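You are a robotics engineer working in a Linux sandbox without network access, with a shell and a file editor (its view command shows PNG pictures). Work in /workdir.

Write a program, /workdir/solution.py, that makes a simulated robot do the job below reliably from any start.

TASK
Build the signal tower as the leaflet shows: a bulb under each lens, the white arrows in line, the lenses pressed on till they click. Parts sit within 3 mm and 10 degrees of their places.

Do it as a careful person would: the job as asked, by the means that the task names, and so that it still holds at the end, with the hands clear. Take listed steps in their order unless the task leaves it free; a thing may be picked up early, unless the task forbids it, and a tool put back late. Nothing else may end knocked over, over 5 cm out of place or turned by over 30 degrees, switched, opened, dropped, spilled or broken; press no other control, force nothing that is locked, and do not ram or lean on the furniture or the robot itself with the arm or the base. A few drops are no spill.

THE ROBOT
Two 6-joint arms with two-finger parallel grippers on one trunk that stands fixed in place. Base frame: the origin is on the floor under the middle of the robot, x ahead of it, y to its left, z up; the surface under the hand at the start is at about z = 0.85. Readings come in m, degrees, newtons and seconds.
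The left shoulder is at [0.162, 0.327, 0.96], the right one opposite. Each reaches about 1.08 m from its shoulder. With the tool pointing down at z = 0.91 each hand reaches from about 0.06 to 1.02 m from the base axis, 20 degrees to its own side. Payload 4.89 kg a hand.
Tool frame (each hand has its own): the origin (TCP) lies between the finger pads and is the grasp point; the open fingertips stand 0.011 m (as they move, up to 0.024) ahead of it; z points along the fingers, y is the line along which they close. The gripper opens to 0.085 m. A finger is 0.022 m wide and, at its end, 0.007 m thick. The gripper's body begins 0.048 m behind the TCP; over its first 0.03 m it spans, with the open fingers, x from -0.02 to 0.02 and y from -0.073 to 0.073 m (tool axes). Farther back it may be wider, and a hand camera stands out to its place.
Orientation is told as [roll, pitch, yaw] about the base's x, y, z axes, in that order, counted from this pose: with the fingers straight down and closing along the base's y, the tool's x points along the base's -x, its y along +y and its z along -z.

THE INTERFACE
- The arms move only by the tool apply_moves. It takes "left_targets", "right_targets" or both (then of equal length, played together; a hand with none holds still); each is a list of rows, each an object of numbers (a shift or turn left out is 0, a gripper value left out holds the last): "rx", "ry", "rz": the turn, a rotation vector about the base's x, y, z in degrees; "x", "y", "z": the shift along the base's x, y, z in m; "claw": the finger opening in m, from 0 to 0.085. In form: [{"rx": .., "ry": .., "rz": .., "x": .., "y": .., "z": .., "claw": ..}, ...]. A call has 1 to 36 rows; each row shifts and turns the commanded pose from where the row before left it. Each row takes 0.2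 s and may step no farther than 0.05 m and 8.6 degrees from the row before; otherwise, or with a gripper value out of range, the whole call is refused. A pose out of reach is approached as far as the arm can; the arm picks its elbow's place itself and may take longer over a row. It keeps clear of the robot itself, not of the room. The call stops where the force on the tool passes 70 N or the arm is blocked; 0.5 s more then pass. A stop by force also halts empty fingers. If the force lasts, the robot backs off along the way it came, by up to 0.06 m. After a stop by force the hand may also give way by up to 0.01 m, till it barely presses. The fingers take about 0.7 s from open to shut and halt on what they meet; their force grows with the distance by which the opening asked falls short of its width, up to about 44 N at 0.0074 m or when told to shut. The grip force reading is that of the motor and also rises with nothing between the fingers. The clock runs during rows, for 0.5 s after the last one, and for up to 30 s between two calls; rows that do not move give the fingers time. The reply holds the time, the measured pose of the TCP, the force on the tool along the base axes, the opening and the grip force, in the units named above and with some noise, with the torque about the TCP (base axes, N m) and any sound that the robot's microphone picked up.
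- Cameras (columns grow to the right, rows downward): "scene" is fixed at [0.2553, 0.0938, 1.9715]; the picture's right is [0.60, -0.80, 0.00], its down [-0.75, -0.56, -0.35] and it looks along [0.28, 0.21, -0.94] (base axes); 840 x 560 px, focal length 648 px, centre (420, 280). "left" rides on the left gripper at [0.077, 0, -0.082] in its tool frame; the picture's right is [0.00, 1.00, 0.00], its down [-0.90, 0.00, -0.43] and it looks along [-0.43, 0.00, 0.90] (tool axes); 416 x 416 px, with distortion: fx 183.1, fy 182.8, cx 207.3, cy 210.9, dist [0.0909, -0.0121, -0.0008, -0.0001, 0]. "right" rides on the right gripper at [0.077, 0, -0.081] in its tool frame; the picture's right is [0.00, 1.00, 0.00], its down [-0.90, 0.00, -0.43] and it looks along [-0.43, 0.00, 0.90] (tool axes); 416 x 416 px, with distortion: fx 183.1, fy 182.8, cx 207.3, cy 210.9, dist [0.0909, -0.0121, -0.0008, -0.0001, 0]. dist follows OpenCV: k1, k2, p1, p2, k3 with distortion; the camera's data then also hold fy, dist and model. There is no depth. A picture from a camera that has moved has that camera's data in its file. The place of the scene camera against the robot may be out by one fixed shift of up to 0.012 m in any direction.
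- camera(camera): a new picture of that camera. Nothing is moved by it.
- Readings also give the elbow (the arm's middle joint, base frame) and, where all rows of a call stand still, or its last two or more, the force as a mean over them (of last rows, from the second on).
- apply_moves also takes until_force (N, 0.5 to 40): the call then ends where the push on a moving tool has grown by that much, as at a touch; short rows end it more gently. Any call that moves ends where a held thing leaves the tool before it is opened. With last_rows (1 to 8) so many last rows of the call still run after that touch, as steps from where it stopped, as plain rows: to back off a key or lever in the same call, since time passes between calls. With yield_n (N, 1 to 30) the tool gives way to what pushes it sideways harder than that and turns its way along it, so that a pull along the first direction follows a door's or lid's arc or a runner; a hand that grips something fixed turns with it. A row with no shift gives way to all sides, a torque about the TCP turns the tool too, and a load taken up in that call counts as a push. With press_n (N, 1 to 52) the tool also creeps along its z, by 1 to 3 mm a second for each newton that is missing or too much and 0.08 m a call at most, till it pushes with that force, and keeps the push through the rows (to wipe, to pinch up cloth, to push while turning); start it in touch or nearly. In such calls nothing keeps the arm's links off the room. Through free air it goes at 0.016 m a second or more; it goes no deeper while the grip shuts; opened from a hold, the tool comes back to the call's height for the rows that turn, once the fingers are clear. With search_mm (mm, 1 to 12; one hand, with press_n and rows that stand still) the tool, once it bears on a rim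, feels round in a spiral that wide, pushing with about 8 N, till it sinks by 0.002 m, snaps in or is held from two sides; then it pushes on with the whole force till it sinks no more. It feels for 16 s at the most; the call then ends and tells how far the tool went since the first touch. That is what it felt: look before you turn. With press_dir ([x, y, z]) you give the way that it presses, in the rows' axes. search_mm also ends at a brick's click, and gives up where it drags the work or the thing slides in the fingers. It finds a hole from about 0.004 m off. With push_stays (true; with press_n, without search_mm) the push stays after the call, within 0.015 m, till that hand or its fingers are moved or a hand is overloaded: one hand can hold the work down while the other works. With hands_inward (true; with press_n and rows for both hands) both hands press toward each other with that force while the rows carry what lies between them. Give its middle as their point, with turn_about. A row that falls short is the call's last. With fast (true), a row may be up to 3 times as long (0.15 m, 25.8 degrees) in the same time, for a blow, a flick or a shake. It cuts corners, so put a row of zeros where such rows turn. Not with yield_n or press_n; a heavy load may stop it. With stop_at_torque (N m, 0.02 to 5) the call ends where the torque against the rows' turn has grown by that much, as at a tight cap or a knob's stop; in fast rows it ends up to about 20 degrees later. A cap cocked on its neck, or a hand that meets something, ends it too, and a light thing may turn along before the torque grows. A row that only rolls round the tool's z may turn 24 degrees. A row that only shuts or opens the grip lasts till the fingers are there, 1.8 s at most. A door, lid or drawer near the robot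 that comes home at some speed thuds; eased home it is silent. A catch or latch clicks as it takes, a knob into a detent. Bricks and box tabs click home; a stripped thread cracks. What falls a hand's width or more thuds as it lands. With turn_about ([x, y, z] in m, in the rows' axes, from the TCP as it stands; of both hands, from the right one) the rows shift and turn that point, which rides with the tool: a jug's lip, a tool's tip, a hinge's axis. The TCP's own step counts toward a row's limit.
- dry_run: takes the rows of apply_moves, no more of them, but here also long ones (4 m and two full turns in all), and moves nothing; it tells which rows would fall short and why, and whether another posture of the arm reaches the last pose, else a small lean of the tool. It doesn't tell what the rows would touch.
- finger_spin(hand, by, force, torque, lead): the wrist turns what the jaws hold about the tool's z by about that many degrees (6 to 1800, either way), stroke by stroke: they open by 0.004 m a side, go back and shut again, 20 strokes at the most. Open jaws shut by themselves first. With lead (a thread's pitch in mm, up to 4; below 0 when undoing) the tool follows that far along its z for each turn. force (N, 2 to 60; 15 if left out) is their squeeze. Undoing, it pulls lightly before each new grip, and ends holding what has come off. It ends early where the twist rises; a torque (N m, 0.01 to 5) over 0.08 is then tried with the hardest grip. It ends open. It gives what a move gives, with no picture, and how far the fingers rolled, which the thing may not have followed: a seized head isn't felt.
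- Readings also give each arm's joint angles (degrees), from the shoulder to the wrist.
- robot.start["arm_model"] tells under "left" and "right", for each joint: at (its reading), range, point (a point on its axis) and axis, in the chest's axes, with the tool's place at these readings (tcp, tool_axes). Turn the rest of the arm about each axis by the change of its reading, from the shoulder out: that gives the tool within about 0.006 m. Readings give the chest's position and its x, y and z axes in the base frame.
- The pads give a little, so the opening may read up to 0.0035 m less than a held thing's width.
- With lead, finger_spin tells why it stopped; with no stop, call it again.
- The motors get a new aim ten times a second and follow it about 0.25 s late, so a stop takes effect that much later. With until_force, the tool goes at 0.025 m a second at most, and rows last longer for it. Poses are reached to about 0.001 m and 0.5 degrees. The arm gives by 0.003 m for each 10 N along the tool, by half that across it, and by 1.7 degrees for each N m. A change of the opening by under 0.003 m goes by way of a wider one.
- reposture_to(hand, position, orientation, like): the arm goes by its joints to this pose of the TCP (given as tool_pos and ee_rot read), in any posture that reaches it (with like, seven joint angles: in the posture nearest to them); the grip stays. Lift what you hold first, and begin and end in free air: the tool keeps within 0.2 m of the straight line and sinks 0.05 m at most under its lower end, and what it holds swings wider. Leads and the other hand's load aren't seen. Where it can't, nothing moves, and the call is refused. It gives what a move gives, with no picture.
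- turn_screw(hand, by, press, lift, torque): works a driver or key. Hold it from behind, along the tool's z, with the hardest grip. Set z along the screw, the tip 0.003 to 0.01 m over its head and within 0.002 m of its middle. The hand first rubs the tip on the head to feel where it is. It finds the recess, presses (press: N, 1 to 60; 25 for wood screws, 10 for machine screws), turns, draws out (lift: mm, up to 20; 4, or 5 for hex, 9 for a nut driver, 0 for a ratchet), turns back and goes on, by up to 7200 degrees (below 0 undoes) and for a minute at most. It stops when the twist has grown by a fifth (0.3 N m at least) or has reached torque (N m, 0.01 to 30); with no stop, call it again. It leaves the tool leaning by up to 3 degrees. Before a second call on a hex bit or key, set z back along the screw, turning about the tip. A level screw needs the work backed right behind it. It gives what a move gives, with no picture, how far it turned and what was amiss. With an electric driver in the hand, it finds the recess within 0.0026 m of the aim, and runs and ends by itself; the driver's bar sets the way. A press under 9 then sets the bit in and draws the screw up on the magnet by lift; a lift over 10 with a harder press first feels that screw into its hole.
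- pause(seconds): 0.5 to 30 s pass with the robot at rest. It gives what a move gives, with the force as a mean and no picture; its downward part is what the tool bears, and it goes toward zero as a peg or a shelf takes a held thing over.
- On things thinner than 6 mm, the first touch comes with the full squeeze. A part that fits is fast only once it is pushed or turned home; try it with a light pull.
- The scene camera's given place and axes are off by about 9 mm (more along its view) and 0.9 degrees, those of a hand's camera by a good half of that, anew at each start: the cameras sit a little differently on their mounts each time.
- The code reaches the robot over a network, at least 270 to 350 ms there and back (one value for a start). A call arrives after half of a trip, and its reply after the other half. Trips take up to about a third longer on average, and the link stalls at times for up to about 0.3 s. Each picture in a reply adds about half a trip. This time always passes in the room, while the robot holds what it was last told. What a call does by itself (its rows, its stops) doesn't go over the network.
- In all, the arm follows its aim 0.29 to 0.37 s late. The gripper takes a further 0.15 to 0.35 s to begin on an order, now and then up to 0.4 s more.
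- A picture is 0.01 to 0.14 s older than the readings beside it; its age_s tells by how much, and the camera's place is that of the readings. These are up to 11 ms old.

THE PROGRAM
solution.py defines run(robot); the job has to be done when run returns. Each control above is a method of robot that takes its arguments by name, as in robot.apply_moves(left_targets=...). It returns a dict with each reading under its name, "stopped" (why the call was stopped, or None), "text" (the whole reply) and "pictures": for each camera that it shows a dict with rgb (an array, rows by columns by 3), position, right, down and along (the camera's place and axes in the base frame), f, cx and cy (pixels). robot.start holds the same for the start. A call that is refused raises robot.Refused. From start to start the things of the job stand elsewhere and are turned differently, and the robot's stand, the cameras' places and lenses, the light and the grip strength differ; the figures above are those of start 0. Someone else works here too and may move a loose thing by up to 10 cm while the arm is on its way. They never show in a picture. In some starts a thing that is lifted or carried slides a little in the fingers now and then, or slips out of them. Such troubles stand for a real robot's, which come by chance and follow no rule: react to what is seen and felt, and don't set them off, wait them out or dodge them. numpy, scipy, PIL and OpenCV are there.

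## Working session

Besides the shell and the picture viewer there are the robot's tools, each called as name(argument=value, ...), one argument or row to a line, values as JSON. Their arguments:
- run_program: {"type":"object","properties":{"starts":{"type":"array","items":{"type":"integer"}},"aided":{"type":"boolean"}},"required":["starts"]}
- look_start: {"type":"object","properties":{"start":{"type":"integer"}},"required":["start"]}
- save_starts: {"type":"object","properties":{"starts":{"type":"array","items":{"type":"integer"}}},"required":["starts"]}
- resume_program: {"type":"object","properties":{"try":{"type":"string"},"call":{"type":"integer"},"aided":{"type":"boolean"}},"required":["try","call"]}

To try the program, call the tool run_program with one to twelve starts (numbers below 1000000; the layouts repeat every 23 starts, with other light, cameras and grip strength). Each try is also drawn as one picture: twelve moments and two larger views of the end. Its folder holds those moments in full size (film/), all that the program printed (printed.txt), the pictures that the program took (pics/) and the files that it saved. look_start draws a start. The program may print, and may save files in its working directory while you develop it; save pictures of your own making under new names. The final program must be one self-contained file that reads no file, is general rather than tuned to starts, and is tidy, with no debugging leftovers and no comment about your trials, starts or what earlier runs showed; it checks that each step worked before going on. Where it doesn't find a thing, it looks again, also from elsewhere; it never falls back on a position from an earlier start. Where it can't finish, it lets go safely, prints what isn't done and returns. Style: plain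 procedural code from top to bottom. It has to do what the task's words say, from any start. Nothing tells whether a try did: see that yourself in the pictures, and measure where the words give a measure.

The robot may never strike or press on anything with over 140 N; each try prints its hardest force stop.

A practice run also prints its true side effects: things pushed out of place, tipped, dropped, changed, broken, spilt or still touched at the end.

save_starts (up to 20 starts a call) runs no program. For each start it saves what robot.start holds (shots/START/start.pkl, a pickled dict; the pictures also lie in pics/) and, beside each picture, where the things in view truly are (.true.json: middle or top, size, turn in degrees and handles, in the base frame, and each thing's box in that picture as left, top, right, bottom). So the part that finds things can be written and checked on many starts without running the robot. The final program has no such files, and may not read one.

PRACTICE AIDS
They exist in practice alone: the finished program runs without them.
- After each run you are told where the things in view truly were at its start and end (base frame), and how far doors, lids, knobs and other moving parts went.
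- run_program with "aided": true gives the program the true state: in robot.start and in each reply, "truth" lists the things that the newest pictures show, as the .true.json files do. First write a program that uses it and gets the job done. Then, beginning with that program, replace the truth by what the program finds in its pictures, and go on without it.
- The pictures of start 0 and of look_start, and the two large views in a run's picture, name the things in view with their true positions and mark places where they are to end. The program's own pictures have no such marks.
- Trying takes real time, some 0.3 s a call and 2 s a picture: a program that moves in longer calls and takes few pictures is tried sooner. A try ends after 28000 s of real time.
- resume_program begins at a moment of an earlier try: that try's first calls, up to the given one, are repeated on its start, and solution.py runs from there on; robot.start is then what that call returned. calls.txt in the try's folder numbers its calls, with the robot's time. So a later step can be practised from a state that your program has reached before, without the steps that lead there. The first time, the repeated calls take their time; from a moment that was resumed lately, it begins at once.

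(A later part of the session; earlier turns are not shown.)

View /workdir/v/leaf.png

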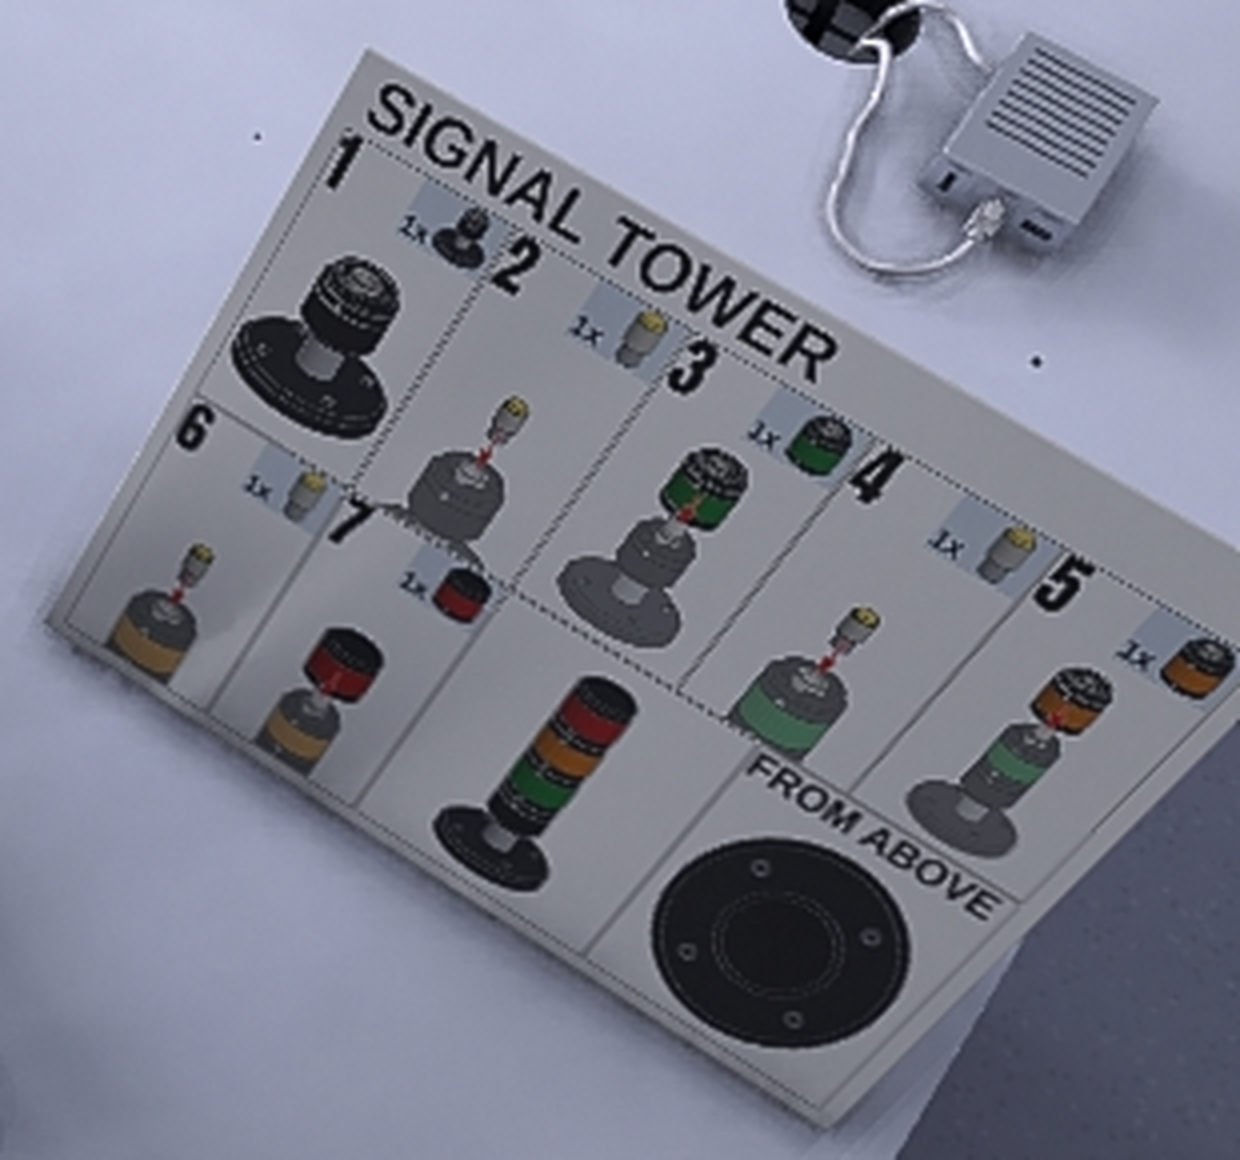

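View /workdir/v/m0.png

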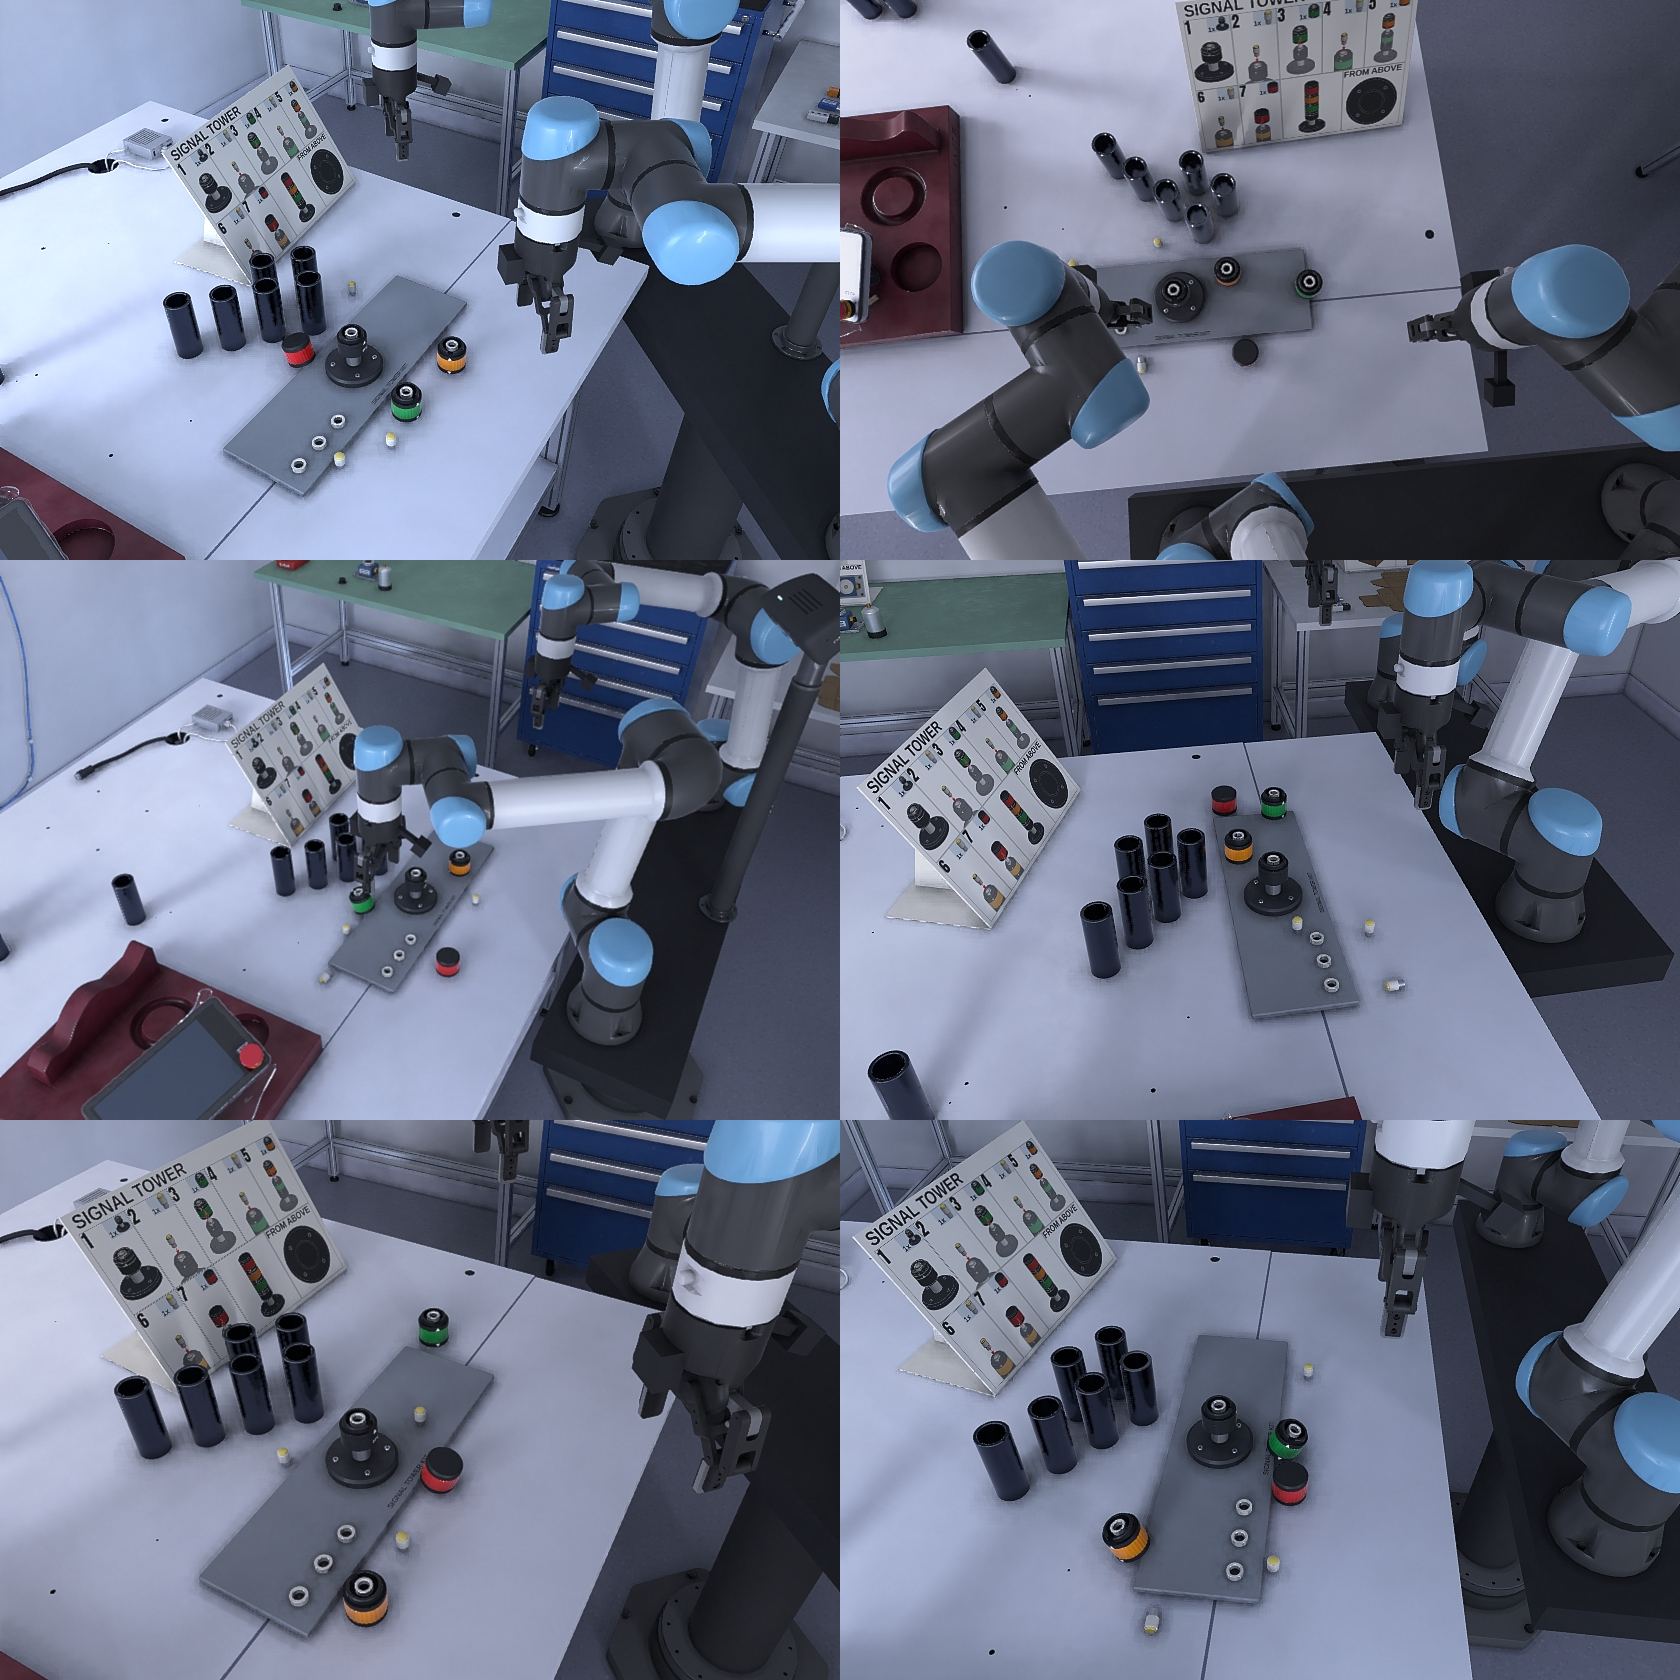

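View /workdir/v/m1.png

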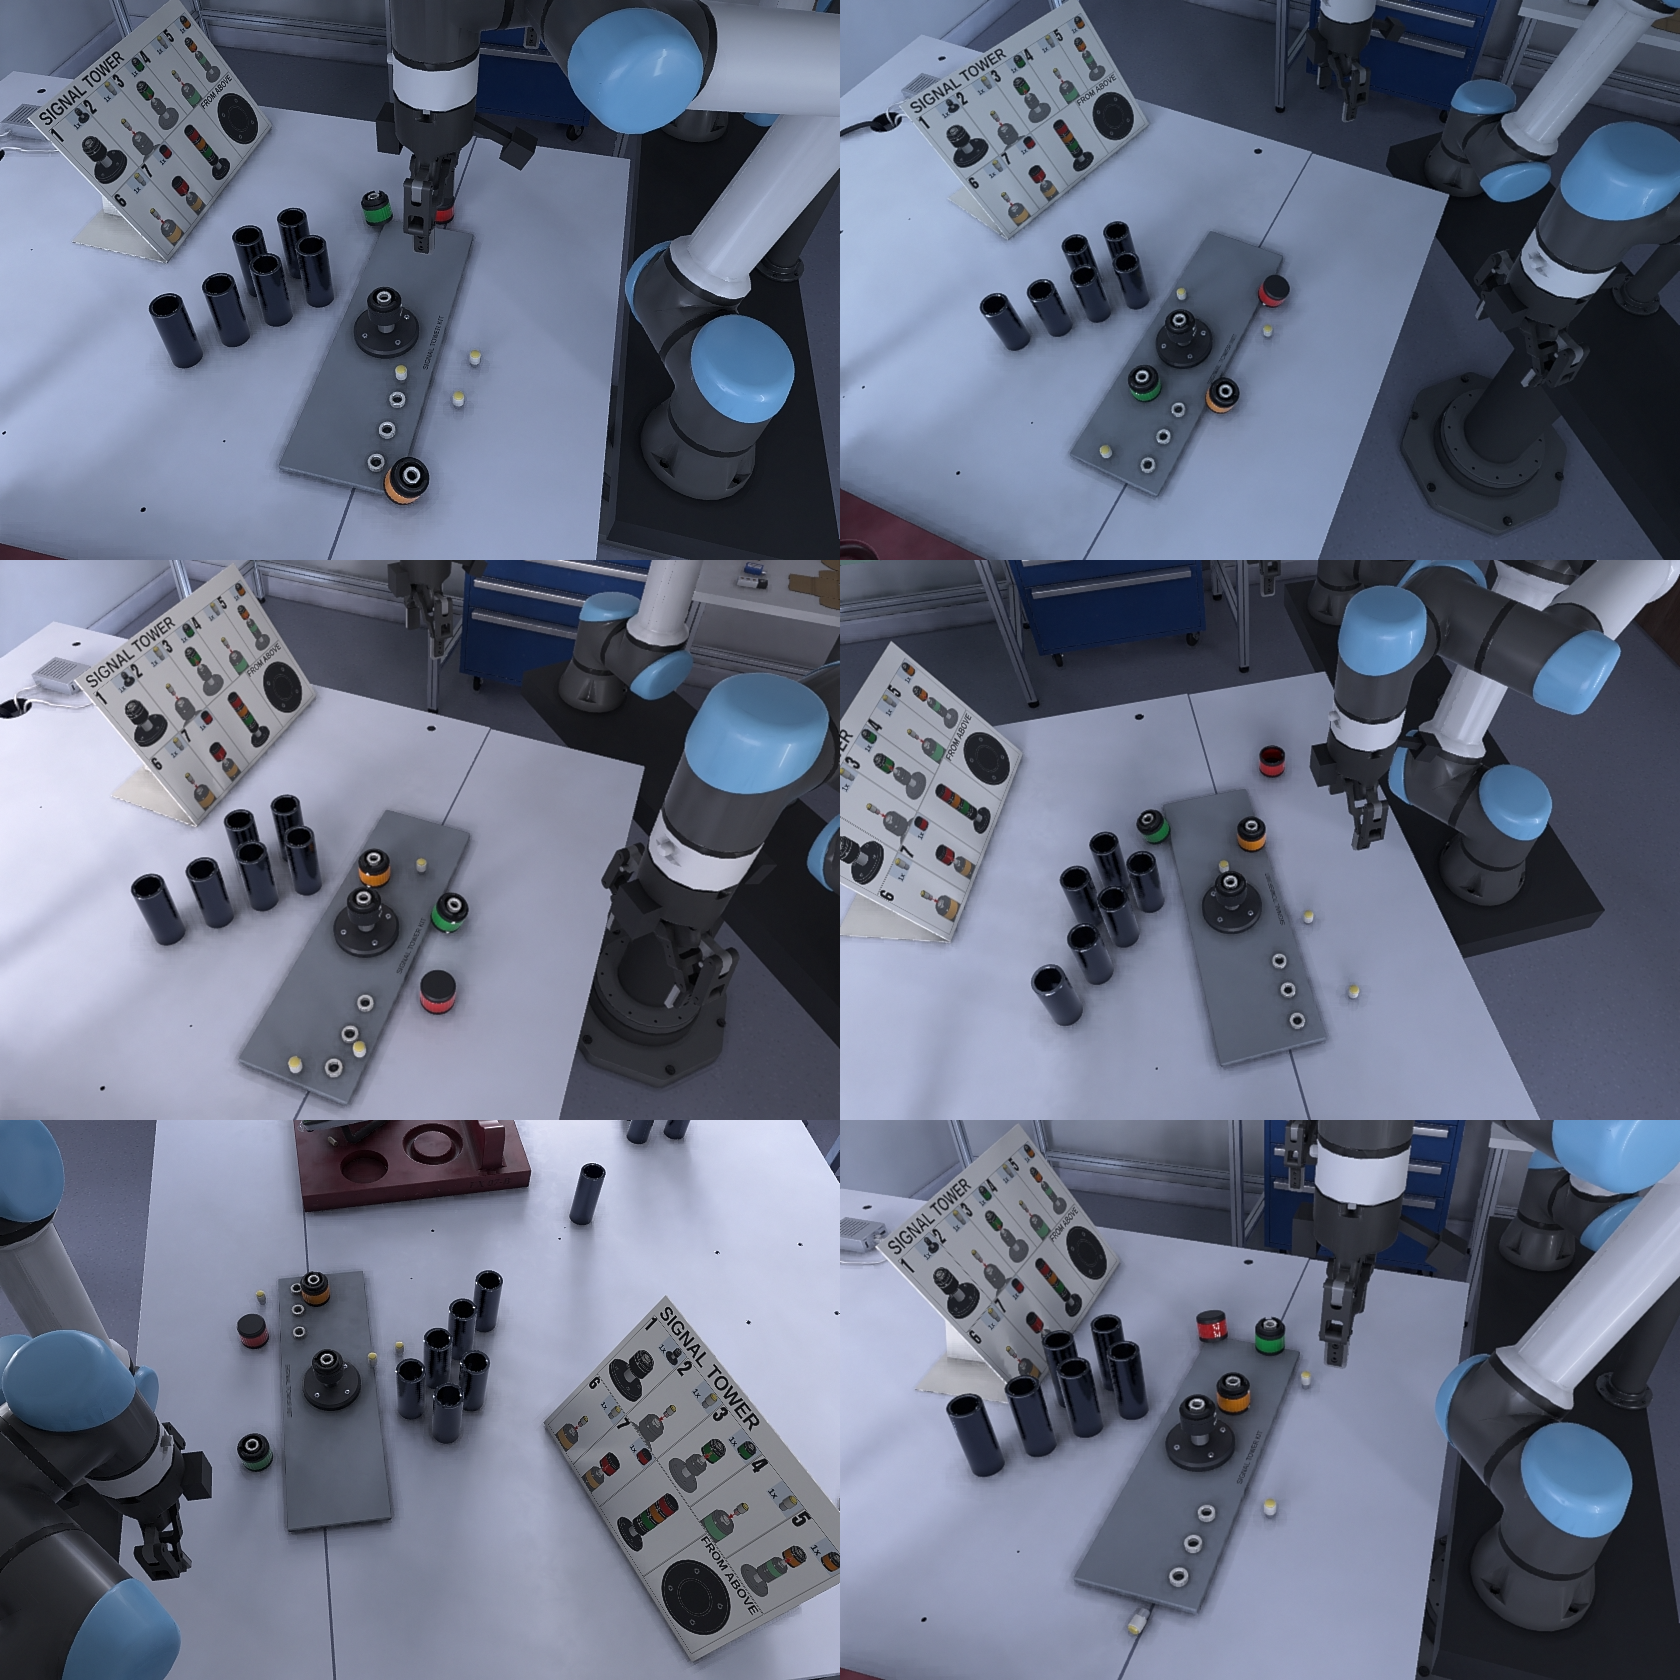

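View /workdir/v/m2.png

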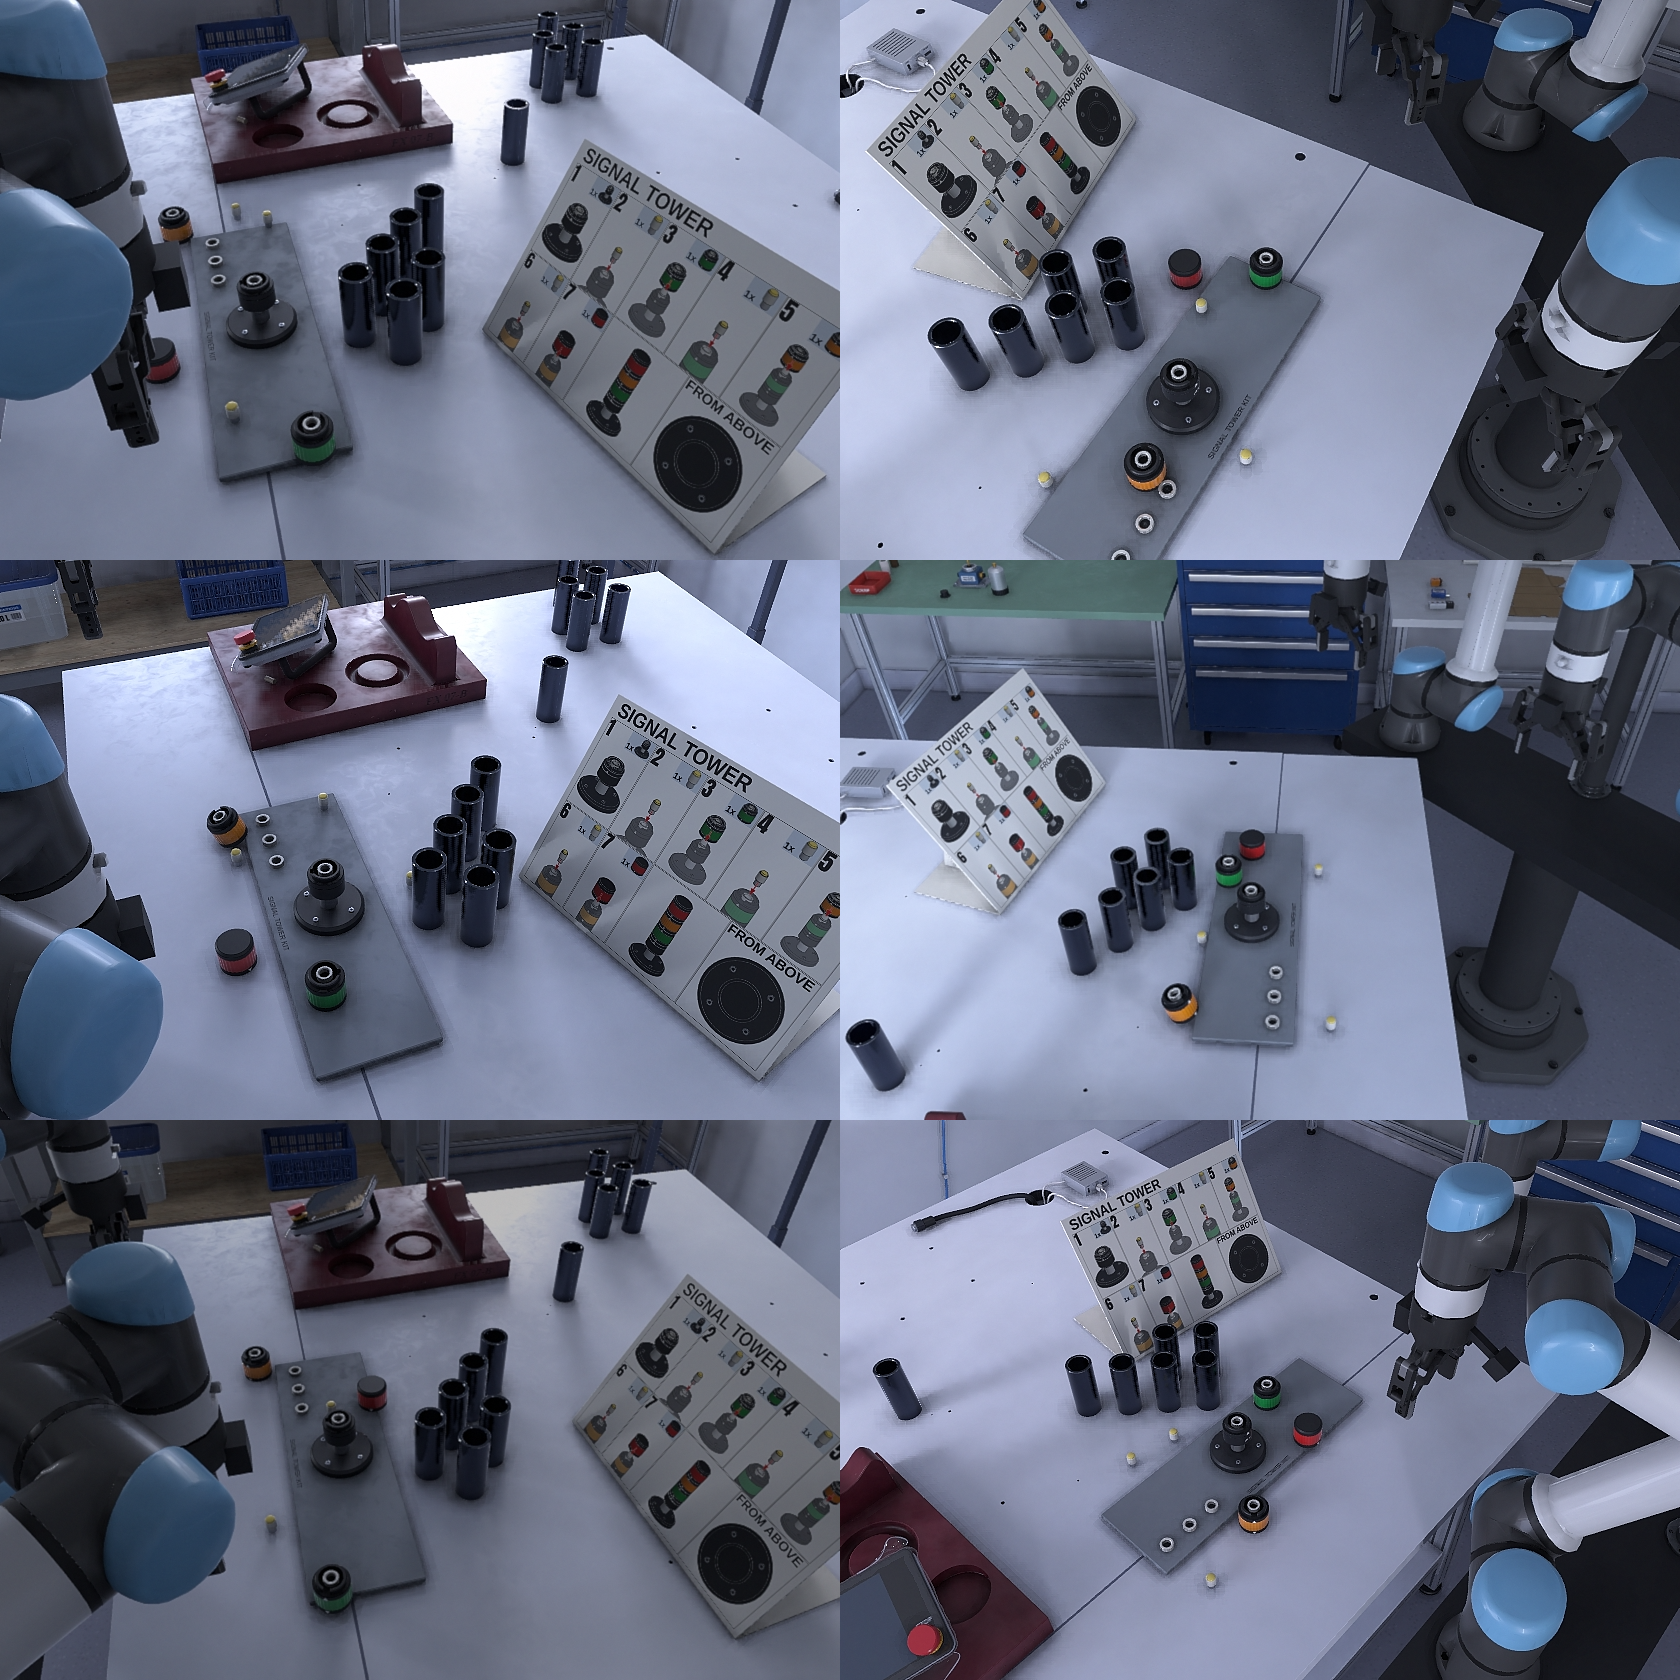

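save_starts(
  starts=[23,24,25,26,33,42,46,56,65,1000],
)

```text
shots/23: start.pkl, pics/000_scene.true.json, pics/000_right.true.json, pics/000_left.true.json
shots/24: start.pkl, pics/000_scene.true.json, pics/000_right.true.json, pics/000_left.true.json
shots/25: start.pkl, pics/000_scene.true.json, pics/000_right.true.json, pics/000_left.true.json
shots/26: start.pkl, pics/000_scene.true.json, pics/000_right.true.json, pics/000_left.true.json
shots/33: start.pkl, pics/000_scene.true.json, pics/000_right.true.json, pics/000_left.true.json
shots/42: start.pkl, pics/000_scene.true.json, pics/000_right.true.json, pics/000_left.true.json
shots/46: start.pkl, pics/000_scene.true.json, pics/000_right.true.json, pics/000_left.true.json
shots/56: start.pkl, pics/000_scene.true.json, pics/000_right.true.json, pics/000_left.true.json
shots/65: start.pkl, pics/000_scene.true.json, pics/000_right.true.json, pics/000_left.true.json
shots/1000: start.pkl, pics/000_scene.true.json, pics/000_right.true.json, pics/000_left.true.json
```

```bash
cd /workdir; cat > ls.py <<'E'
import pickle,json,sys
for s in map(int,sys.argv[1:]):
    d=pickle.load(open(f'shots/{s}/start.pkl','rb'));P=d['pictures']
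    print('==',s,d['left_tool_pos'],d['right_tool_pos'],P['scene']['position'],P['scene']['along'],P['scene']['f'],P['left']['f'],P['left']['cx'],P['left']['dist'][:2],P['left']['position']-d['left_tool_pos'],P['left']['along'],P['left']['right'])
    seen={}
    for c in ['scene','left','right']:
        for t in json.load(open(f'shots/{s}/pics/000_{c}.true.json'))['things']:
            seen.setdefault((t['name'],tuple(t.get('centre',[]))),[t,''])[1]+=c[0] if 'box' in t else ''
    print('  '+'; '.join(f"{n[:6]} {c} y{t.get('yaw')} t{t.get('tilt')} {w}" for (n,c),(t,w) in seen.items() if any(k in n for k in ['bulb','lens','foot','board'])))
E
python3 ls.py 23 24 25 33 42 56 1000; python3 -c "
import json
for s in (1,2):
  for t in json.load(open(f'shots/{s}/pics/000_scene.true.json'))['things']:
    if 'cyl' in t['name'] or 'leaf' in t['name'] or t.get('tilt'): print(s,t)
"
```

```text
== 23 [0.3894, 0.5553, 1.1223] [0.3858, 0.0413, 1.1838] [ 0.4544 -0.3317  1.7972] [ 0.1404  0.606  -0.7829] 686.7 183.1 207.3 [ 0.0909 -0.0121] [-0.0779  0.      0.0817] [ 0.4299  0.0016 -0.9029] [-1.0e-04  1.0e+00  1.7e-03]
  bulb (0.43, 0.395, 0.865) y-52.0 t0 slr; bulb (0.631, 0.448, 0.865) y-59.0 t0 slr; bulb (0.404, 0.235, 0.865) y-93.0 t0 lr; green  (0.505, 0.177, 0.886) y5.0 t0 slr; orange (0.455, 0.651, 0.874) y-111.0 t0 sl; red le (0.636, 0.181, 0.871) y-173.0 t0 slr; tower  (0.53, 0.37, 0.903) y-90.0 t0 slr; grey k (0.525, 0.37, 0.86) y-90.0 t0 slr
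== 24 [0.5214, 0.2059, 1.2116] [0.5672, -0.3377, 1.1497] [0.7319 0.5073 1.701 ] [-0.1597 -0.6502 -0.7428] 672.5 183.1 207.3 [ 0.0909 -0.0121] [-0.0781 -0.0012  0.082 ] [ 4.291e-01 -3.000e-04 -9.033e-01] [-8.e-04  1.e+00 -8.e-04]
  bulb (0.798, 0.115, 0.865) y-12.0 t0 slr; bulb (0.714, 0.096, 0.865) y29.0 t0 slr; bulb (0.711, -0.283, 0.865) y176.0 t0 slr; green  (0.675, 0.03, 0.874) y-147.0 t0 slr; orange (0.575, -0.056, 0.874) y156.0 t0 slr; red le (0.831, -0.128, 0.877) y-48.0 t16 sl; tower  (0.742, -0.078, 0.903) y-135.0 t0 slr; grey k (0.739, -0.074, 0.86) y-135.0 t0 slr
== 25 [0.4763, 0.5144, 1.2137] [0.3869, 0.0317, 1.1813] [0.3069 0.983  1.6283] [ 0.1819 -0.6972 -0.6934] 746.4 183.1 207.3 [ 0.0909 -0.0121] [-0.0753 -0.0005  0.0819] [ 0.4313  0.0017 -0.9022] [-6.0e-04  1.0e+00  1.6e-03]
  bulb (0.408, 0.502, 0.858) y93.0 t90 sl; bulb (0.615, 0.622, 0.865) y-38.0 t0 sl; bulb (0.643, 0.455, 0.865) y-106.0 t0 slr; green  (0.529, 0.171, 0.886) y82.0 t0 slr; orange (0.568, 0.323, 0.886) y-170.0 t0 slr; red le (0.411, 0.303, 0.871) y-10.0 t0 slr; tower  (0.53, 0.42, 0.903) y-90.0 t0 slr; grey k (0.525, 0.42, 0.86) y-90.0 t0 slr
== 33 [0.4878, 0.5245, 1.1661] [0.4718, 0.0452, 1.129] [0.4341 1.2652 1.9831] [ 0.0579 -0.6683 -0.7416] 769.3 183.1 207.3 [ 0.0909 -0.0121] [-0.0779  0.0008  0.0819] [ 0.4314  0.0011 -0.9021] [-2.4e-03  1.0e+00  1.0e-04]
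  bulb (0.384, 0.613, 0.865) y-11.0 t0 sl; bulb (0.527, 0.348, 0.877) y-178.0 t0 slr; bulb (0.413, 0.471, 0.865) y8.0 t0 sl; green  (0.631, 0.231, 0.88) y48.0 t15 slr; orange (0.465, 0.295, 0.886) y77.0 t0 slr; red le (0.382, 0.126, 0.871) y87.0 t180 sr; tower  (0.53, 0.42, 0.903) y-90.0 t0 slr; grey k (0.525, 0.42, 0.86) y-90.0 t0 slr
== 42 [0.3788, 0.085, 1.2197] [0.4742, -0.2986, 1.1339] [0.9301 0.3783 1.778 ] [-0.2741 -0.5657 -0.7777] 696.5 183.1 207.3 [ 0.0909 -0.0121] [-0.0777 -0.0012  0.0817] [ 0.4294  0.0024 -0.9031] [-0.      1.      0.0027]
  bulb (0.72, -0.1, 0.865) y154.0 t0 sl; bulb (0.812, -0.03, 0.877) y89.0 t0 sl; bulb (0.799, -0.253, 0.877) y-19.0 t0 sr; green  (0.612, -0.375, 0.874) y61.0 t0 slr; orange (1.0, -0.103, 0.874) y101.0 t0 slr; red le (0.577, -0.143, 0.871) y-86.0 t180 slr; tower  (0.813, -0.148, 0.903) y-135.0 t0 slr
== 56 [0.361, 0.4288, 1.1261] [0.4697, 0.0644, 1.1373] [0.2663 1.0359 1.6607] [ 0.2398 -0.6692 -0.7033] 711.6 183.1 207.3 [ 0.0909 -0.0121] [-0.0782  0.0012  0.0817] [ 4.305e-01 -9.000e-04 -9.027e-01] [ 9.e-04  1.e+00 -6.e-04]
  bulb (0.384, 0.613, 0.865) y-11.0 t0 sl; bulb (0.527, 0.348, 0.877) y-178.0 t0 slr; bulb (0.413, 0.471, 0.865) y8.0 t0 sl; green  (0.631, 0.23, 0.88) y48.0 t15 sr; orange (0.465, 0.295, 0.886) y77.0 t0 slr; red le (0.382, 0.126, 0.871) y87.0 t180 slr; tower  (0.53, 0.42, 0.903) y-90.0 t0 slr; grey k (0.525, 0.42, 0.86) y-90.0 t0 slr
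== 1000 [0.3175, 0.7902, 1.2233] [0.3871, 0.0259, 1.1996] [ 0.7126 -0.4774  1.5969] [-0.0499  0.7915 -0.6091] 583.9 183.1 207.3 [ 0.0909 -0.0121] [-0.0776  0.0004  0.0814] [ 4.301e-01 -9.000e-04 -9.028e-01] [ 1.8e-03  1.0e+00 -2.0e-04]
  bulb (0.604, 0.454, 0.877) y87.0 t0 slr; bulb (0.653, 0.479, 0.865) y-76.0 t0 r; bulb (0.414, 0.624, 0.865) y-47.0 t0 sl; green  (0.4, 0.305, 0.874) y-72.0 t0 slr; orange (0.515, 0.617, 0.886) y165.0 t0 sl; red le (0.399, 0.546, 0.871) y-162.0 t0 sl
1 {'name': 'red lens', 'centre': [0.831, -0.128, 0.877], 'size': [0.05, 0.05, 0.042], 'yaw': -48.0, 'tilt': 16, 'foot_top_z': [0.85, 0.905], 'box': [281, 332, 316, 368]}
1 {'name': 'black cylinder', 'centre': [0.796, -0.281, 0.909], 'size': [0.047, 0.047, 0.118], 'yaw': 13.0, 'tilt': 0, 'foot_top_z': [0.85, 0.968], 'box': [290, 246, 318, 305]}
1 {'name': 'black cylinder', 'centre': [0.796, -0.207, 0.909], 'size': [0.047, 0.047, 0.118], 'yaw': -24.0, 'tilt': 0, 'foot_top_z': [0.85, 0.968], 'box': [294, 270, 327, 336]}
1 {'name': 'black cylinder', 'centre': [0.871, -0.277, 0.909], 'size': [0.047, 0.047, 0.118], 'yaw': 50.0, 'tilt': 0, 'foot_top_z': [0.85, 0.968], 'box': [249, 253, 278, 283]}
1 {'name': 'black cylinder', 'centre': [0.87, -0.205, 0.909], 'size': [0.047, 0.047, 0.118], 'yaw': -61.0, 'tilt': 0, 'foot_top_z': [0.85, 0.968], 'box': [252, 277, 287, 343]}
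1 {'name': 'signal tower leaflet', 'centre': [0.842, -0.573, 0.983], 'size': [0.42, 0.193, 0.265], 'yaw': -129.0, 'tilt': 0, 'foot_top_z': [0.85, 1.115], 'box': [162, 64, 356, 287]}
1 {'name': 'black cylinder', 'centre': [0.943, -0.202, 0.909], 'size': [0.047, 0.047, 0.118], 'yaw': -98.0, 'tilt': 0, 'foot_top_z': [0.85, 0.968], 'box': [209, 285, 247, 351]}
2 {'name': 'bulb', 'centre': [0.409, 0.502, 0.858], 'size': [0.016, 0.016, 0.03], 'yaw': 93.0, 'tilt': 90, 'foot_top_z': [0.847, 0.869], 'box': [297, 357, 306, 373]}
2 {'name': 'black cylinder', 'centre': [0.66, 0.367, 0.909], 'size': [0.047, 0.047, 0.118], 'yaw': 21.0, 'tilt': 0, 'foot_top_z': [0.85, 0.968], 'box': [344, 202, 375, 244]}
2 {'name': 'black cylinder', 'centre': [0.71, 0.42, 0.909], 'size': [0.047, 0.047, 0.118], 'yaw': -16.0, 'tilt': 0, 'foot_top_z': [0.85, 0.968], 'box': [313, 179, 346, 223]}
2 {'name': 'black cylinder', 'centre': [0.759, 0.474, 0.909], 'size': [0.047, 0.047, 0.118], 'yaw': -53.0, 'tilt': 0, 'foot_top_z': [0.85, 0.968], 'box': [282, 156, 316, 202]}
2 {'name': 'black cylinder', 'centre': [0.712, 0.314, 0.909], 'size': [0.047, 0.047, 0.118], 'yaw': 58.0, 'tilt': 0, 'foot_top_z': [0.85, 0.968], 'box': [370, 173, 398, 217]}
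2 {'name': 'black cylinder', 'centre': [0.762, 0.369, 0.909], 'size': [0.047, 0.047, 0.118], 'yaw': 95.0, 'tilt': 0, 'foot_top_z': [0.85, 0.968], 'box': [339, 150, 370, 196]}
2 {'name': 'black cylinder', 'centre': [0.813, 0.528, 0.909], 'size': [0.047, 0.047, 0.118], 'yaw': -90.0, 'tilt': 0, 'foot_top_z': [0.85, 0.968], 'box': [251, 132, 287, 180]}
```

look_start(
  start=19,
)

```text
time: 0.0
left_tool_pos: [0.3798, 0.08, 1.2267]
left_ee_rot: [0.0, 0.0, 0.0]
left_contact_force: [0.4, 0.2, -0.3]
left_wrist_torque: [0.03, -0.01, -0.04]
left_finger_gap: 0.0853
left_grasp_force: 0.1
left_joint angles: [30.1, -4.8, 0.0, 82.2, 77.4, 90.0, 30.1]
left_elbow: [0.0255, 0.4328, 1.3873]
right_tool_pos: [0.4942, -0.2641, 1.21]
right_ee_rot: [0.0, 0.0, 0.0]
right_contact_force: [0.5, 0.3, 0.6]
right_wrist_torque: [0.01, 0.01, 0.01]
right_finger_gap: 0.0856
right_grasp_force: 0.0
right_joint angles: [2.8, -6.0, 0.0, 85.8, 79.8, 90.0, 2.8]
right_elbow: [0.0148, -0.4139, 1.3825]
chest position: [0.0002, -0.0, 0.9599]
chest axes: [[1.0, 0.0002, 0.0], [-0.0002, 1.0, 0.0], [0.0, 0.0, 1.0]]
pictures: runs/004_start19/pics/000_scene.png, runs/004_start19/pics/000_right.png, runs/004_start19/pics/000_left.png
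```

View /workdir/runs/004_start19/pics/000_scene.png

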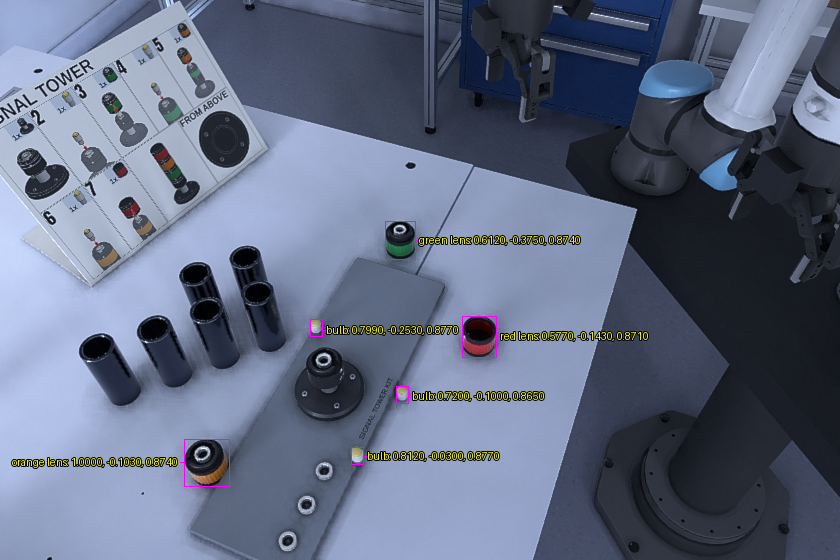

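```bash
cd /workdir; mkdir -p dev; cat > dev/base.py <<'E'
import numpy as np, cv2, pickle, time
from scipy.spatial.transform import Rotation as Rot
DOWN = np.diag([-1.0, 1.0, -1.0])
S = {}
def rot(axis, deg):
    return Rot.from_euler(axis, deg, degrees=True).as_matrix()
def pose(r, hand):
    return np.array(r[hand+'_tool_pos']), Rot.from_euler('xyz', r[hand+'_ee_rot'], degrees=True).as_matrix() @ DOWN
def att(yaw, lean=0):
    return rot('z', yaw) @ rot('y', lean) @ DOWN
def go(robot, hand, p, R, claw=None, step=0.04, ang=8.0, hold=0, **kw):
    p0, R0 = S.get('cmd'+hand) or pose(S['r'], hand)
    d = np.array(p) - p0
    w = Rot.from_matrix(R @ R0.T).as_rotvec(degrees=True)
    n = int(max(1, np.ceil(np.linalg.norm(d)/step), np.ceil(np.linalg.norm(w)/ang)))
    row = dict(zip(['x','y','z','rx','ry','rz'], map(float, np.r_[d, w]/n)))
    if claw is not None: row['claw'] = claw
    rows = [row]*n + [{'x':0.0}]*hold
    while rows:
        r = robot.apply_moves(**{hand+'_targets': rows[:36]}, **kw); rows = rows[36:]
    S['r'] = r; S['cmd'+hand] = (np.array(p), R)
    if r['stopped']: print('STOP', r['stopped']); S['cmd'+hand]=None
    return r
LOG = []
def shot(robot, hand, tag):
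    r = robot.camera(camera=hand)
    LOG.append((tag, r))
    return r
def save():
    pickle.dump(LOG, open('log.pkl','wb'))
E
cat > dev/e1.py <<'E'
def run(robot):
    S['r'] = robot.start
    print([a for a in dir(robot) if not a.startswith('_')])
    T = {t['name']+str(i): t for i,t in enumerate(robot.start['truth'])}
    print(list(T))
    h='left'
    foot=np.array([0.53,0.37,0.945])
    r=go(robot,h,foot+[0,0,0.15],att(0))
    print(r['text']); print(r.keys(), r['pictures'].keys())
    r=shot(robot,h,'hi'); print(r['text']); print(r.keys())
    for yaw in (0,90,180,90,0,-90):
        r=go(robot,h,foot+[0,0,0.03],att(yaw))
        print(yaw, r['left_tool_pos'], r['left_ee_rot'], r['left_joint angles'], r['time'])
        r=shot(robot,h,'foot%d'%yaw)
        print(yaw, r.get('left_tool_pos'), r.get('left_ee_rot'), r.get('time'))
    go(robot,h,foot+[0,0,0.03],att(0))
    go(robot,h,foot+[-0.0,0,0.0],att(0,-35)); shot(robot,h,'footside')
    go(robot,h,foot+[0,0,0.05],att(0))
    for name,p,y0 in (('green',[0.505,0.177,0.91],95),('orange',[0.455,0.651,0.898],-21),('red',[0.636,0.181,0.892],-83),('bulb',[0.43,0.395,0.88],90)):
        p=np.array(p)
        go(robot,h,[p[0],p[1],1.02],att(y0))
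        go(robot,h,p+[0,0,0.02],att(y0)); shot(robot,h,name)
        if name!='red':
            go(robot,h,p+[0,0,0.012],att(y0,-30)); shot(robot,h,name+'side')
        go(robot,h,[p[0],p[1],1.02],att(y0)); shot(robot,h,name+'hi')
    go(robot,h,[0.45,0.3,1.1],att(0),claw=0.0,hold=4); shot(robot,h,'shut')
    save()
E
cat dev/base.py dev/e1.py > solution.py
```

```text
(no output)
```

run_program(
  starts=[0],
  aided=true,
)

```text
start 0: the program ran to its end; ended at 78 s after 46 calls; force stops 0; side effects: none; picture: runs/005_start0/film.png
truly, at the start (base frame, m): bulb middle [0.43, 0.395, 0.865], turned -52.0 degrees; bulb middle [0.631, 0.448, 0.865], turned -59.0 degrees; bulb middle [0.404, 0.235, 0.865], turned -93.0 degrees; green lens middle [0.505, 0.177, 0.886], turned 5.0 degrees; orange lens middle [0.455, 0.651, 0.874], turned -111.0 degrees; red lens middle [0.636, 0.181, 0.871], turned -173.0 degrees; tower foot middle [0.53, 0.37, 0.903], turned -90.0 degrees; emergency stop button middle [0.538, 0.936, 0.995], slid to 0.0 (shut 0.0, open 0.005); grey kit board middle [0.525, 0.37, 0.86], turned -90.0 degrees; loose back film margin middle [0.674, 0.901, 1.019], turned to -0.0 degrees (shut -100.0, open 100.0)
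truly, at the end (base frame, m): bulb middle [0.43, 0.395, 0.865], turned -52.0 degrees; bulb middle [0.631, 0.448, 0.865], turned -59.0 degrees; bulb middle [0.404, 0.235, 0.865], turned -93.0 degrees; green lens middle [0.551, 0.217, 0.886], turned 3.0 degrees; orange lens middle [0.455, 0.651, 0.874], turned -111.0 degrees; red lens middle [0.636, 0.181, 0.871], turned -173.0 degrees; tower foot middle [0.53, 0.37, 0.903], turned -90.0 degrees; grey kit board middle [0.525, 0.37, 0.86], turned -90.0 degrees; black cylinder middle [0.66, 0.317, 0.909], turned 21.0 degrees; black cylinder middle [0.712, 0.264, 0.909], turned 58.0 degrees; black cylinder middle [0.71, 0.37, 0.909], turned -16.0 degrees; black cylinder middle [0.762, 0.319, 0.909], turned 95.0 degrees; black cylinder middle [0.759, 0.424, 0.909], turned -53.0 degrees; black cylinder middle [0.813, 0.478, 0.909], turned -90.0 degrees
truly, parts that move: emergency stop button slides from 0 (shut) to 5 (open) mm: 0 at the start, 0 to 0 on the way, 0 at the end; loose back film margin turns from -100 (shut) to 100 (open) degrees: -0 at the start, -0 to -0 on the way, -0 at the end
['Refused', 'start']
['bulb0', 'bulb1', 'bulb2', 'green lens3', 'orange lens4', 'red lens5', 'tower foot6', 'emergency stop button7', 'grey kit board8', 'loose back film margin9']
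time: 2.4
left_tool_pos: [0.5304, 0.3687, 1.0931]
left_ee_rot: [0.1, 0.1, 0.0]
left_contact_force: [0.5, -0.2, -0.7]
left_wrist_torque: [0.03, 0.02, -0.01]
left_finger_gap: 0.0851
left_grasp_force: 0.1
left_joint angles: [-10.2, -4.7, 0.0, 101.7, 97.0, 90.2, -10.2]
left_elbow: [0.0257, 0.4062, 1.3847]
right_tool_pos: [0.3859, 0.0398, 1.2052]
right_ee_rot: [0.0, 0.0, 0.0]
right_contact_force: [0.3, 0.6, -0.1]
right_wrist_torque: [-0.01, 0.01, -0.02]
right_finger_gap: 0.0848
right_grasp_force: 0.1
right_joint angles: [41.0, 8.3, 0.0, 71.9, 80.2, 90.0, 41.0]
right_elbow: [0.1025, -0.3727, 1.3815]
left joints allow a turn about the tool's z of: [160.0, -180.0]
chest position: [-0.0, -0.0, 0.9599]
chest axes: [[1.0, -0.0001, 0.0], [0.0001, 1.0, 0.0001], [0.0, -0.0001, 1.0]]
dict_keys(['stopped', 'text', 'time', 'left_tool_pos', 'left_ee_rot', 'left_contact_force', 'left_wrist_torque', 'left_finger_gap', 'left_grasp_force', 'left_joint angles', 'left_elbow', 'right_tool_pos', 'right_ee_rot', 'right_contact_force', 'right_wrist_torque', 'right_finger_gap', 'right_grasp_force', 'right_joint angles', 'right_elbow', "left joints allow a turn about the tool's z of", 'chest position', 'chest axes', 'truth', 'pictures']) dict_keys([])
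taken
dict_keys(['stopped', 'text', 'taken', 'truth', 'pictures'])
0 [0.5315, 0.37, 0.9721] [0.0, 0.1, 0.0] [-10.4, 0.3, 0.0, 115.5, 115.7, 90.0, -10.4] 4.7
0 None None None
90 [0.5299, 0.3702, 0.9753] [0.1, 0.0, 90.3] [-10.4, -0.1, 0.0, 115.4, 115.2, 90.0, 79.9] 8.6
90 None None None
180 [0.5299, 0.37, 0.9743] [0.2, 0.0, -179.9] [-10.5, -0.1, 0.0, 115.5, 115.4, 89.8, 169.6] 12.5
180 None None None
90 [0.5303, 0.3701, 0.9751] [0.1, 0.0, 90.1] [-10.4, 0.0, 0.0, 115.3, 115.2, 90.1, 79.8] 16.4
90 None None None
0 [0.5301, 0.3698, 0.9747] [0.1, -0.1, 0.0] [-10.3, -0.1, 0.0, 115.6, 115.5, 90.1, -10.4] 20.3
0 None None None
-90 [0.53, 0.3696, 0.9748] [0.0, -0.1, -90.1] [-10.4, -0.1, 0.0, 115.5, 115.4, 89.9, -100.4] 24.3
-90 None None None
```

```bash
cd /workdir; ls runs/005_start0 runs/005_start0/*/ | head -70; head -8 runs/005_start0/calls.txt | cut -c1-300; cat > dev/mont.py <<'E'
import pickle,sys,cv2,numpy as np
def mont(ims,cols,out):
    h=max(i.shape[0] for i in ims); w=max(i.shape[1] for i in ims)
    W=np.zeros((h*((len(ims)+cols-1)//cols),w*cols,3),np.uint8)
    for k,i in enumerate(ims): W[k//cols*h:k//cols*h+i.shape[0],k%cols*w:k%cols*w+i.shape[1]]=i
    cv2.imwrite(out,W[...,::-1])
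def lab(im,t):
    im=np.ascontiguousarray(im).copy(); cv2.putText(im,str(t),(4,14),0,0.5,(255,255,0),1); return im
E
python3 -c "
import sys;sys.path.insert(0,'dev')
from mont import *
L=pickle.load(open('runs/005_start0/log.pkl','rb'))
print({k:v for k,v in L[1][1]['pictures']['left'].items() if k!='rgb'})
mont([lab(r['pictures']['left']['rgb'],t) for t,r in L if t not in('foot180',)][:1]+[lab(r['pictures']['left']['rgb'],t) for t,r in L[4:]],4,'v/a.png')
"
```

```text
runs/005_start0:
calls.txt
film
film.png
log.pkl
pics
printed.txt
solution.py

runs/005_start0/film/:
00_0s.png
01_5s.png
02_13s.png
03_20s.png
04_28s.png
05_36s.png
06_49s.png
07_57s.png
08_67s.png
09_73s.png
10_78s.png
11_78s.png

runs/005_start0/pics/:
000_left.json
000_left.png
000_right.json
000_right.png
000_scene.json
000_scene.png
002_left.json
002_left.png
004_left.json
004_left.png
007_left.json
007_left.png
010_left.json
010_left.png
012_left.json
012_left.png
015_left.json
015_left.png
017_left.json
017_left.png
021_left.json
021_left.png
026_left.json
026_left.png
028_left.json
028_left.png
031_left.json
031_left.png
035_left.json
035_left.png
037_left.json
037_left.png
039_left.json
039_left.png
043_left.json
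043_left.png
045_left.json
045_left.png
049_left.json
049_left.png
051_left.json
051_left.png
054_left.json
054_left.png
056_left.json
056_left.png
1 2.4 s apply_moves
2 2.8 s camera
3 4.7 s apply_moves
4 5.0 s camera
5 8.6 s apply_moves
6 8.9 s camera
7 12.5 s apply_moves
8 12.9 s camera
{'position': array([0.4536, 0.3713, 1.054 ]), 'right': array([ 1.7e-03,  1.0e+00, -7.0e-04]), 'down': array([ 0.9026, -0.0012,  0.4305]), 'along': array([ 0.4305, -0.0014, -0.9026]), 'f': 183.1, 'cx': 207.3, 'cy': 210.9, 'fy': 182.8, 'dist': array([ 0.0909, -0.0121, -0.0008, -0.0001,  0.    ]), 'model': 'radial', 'age_s': 0.046}
```

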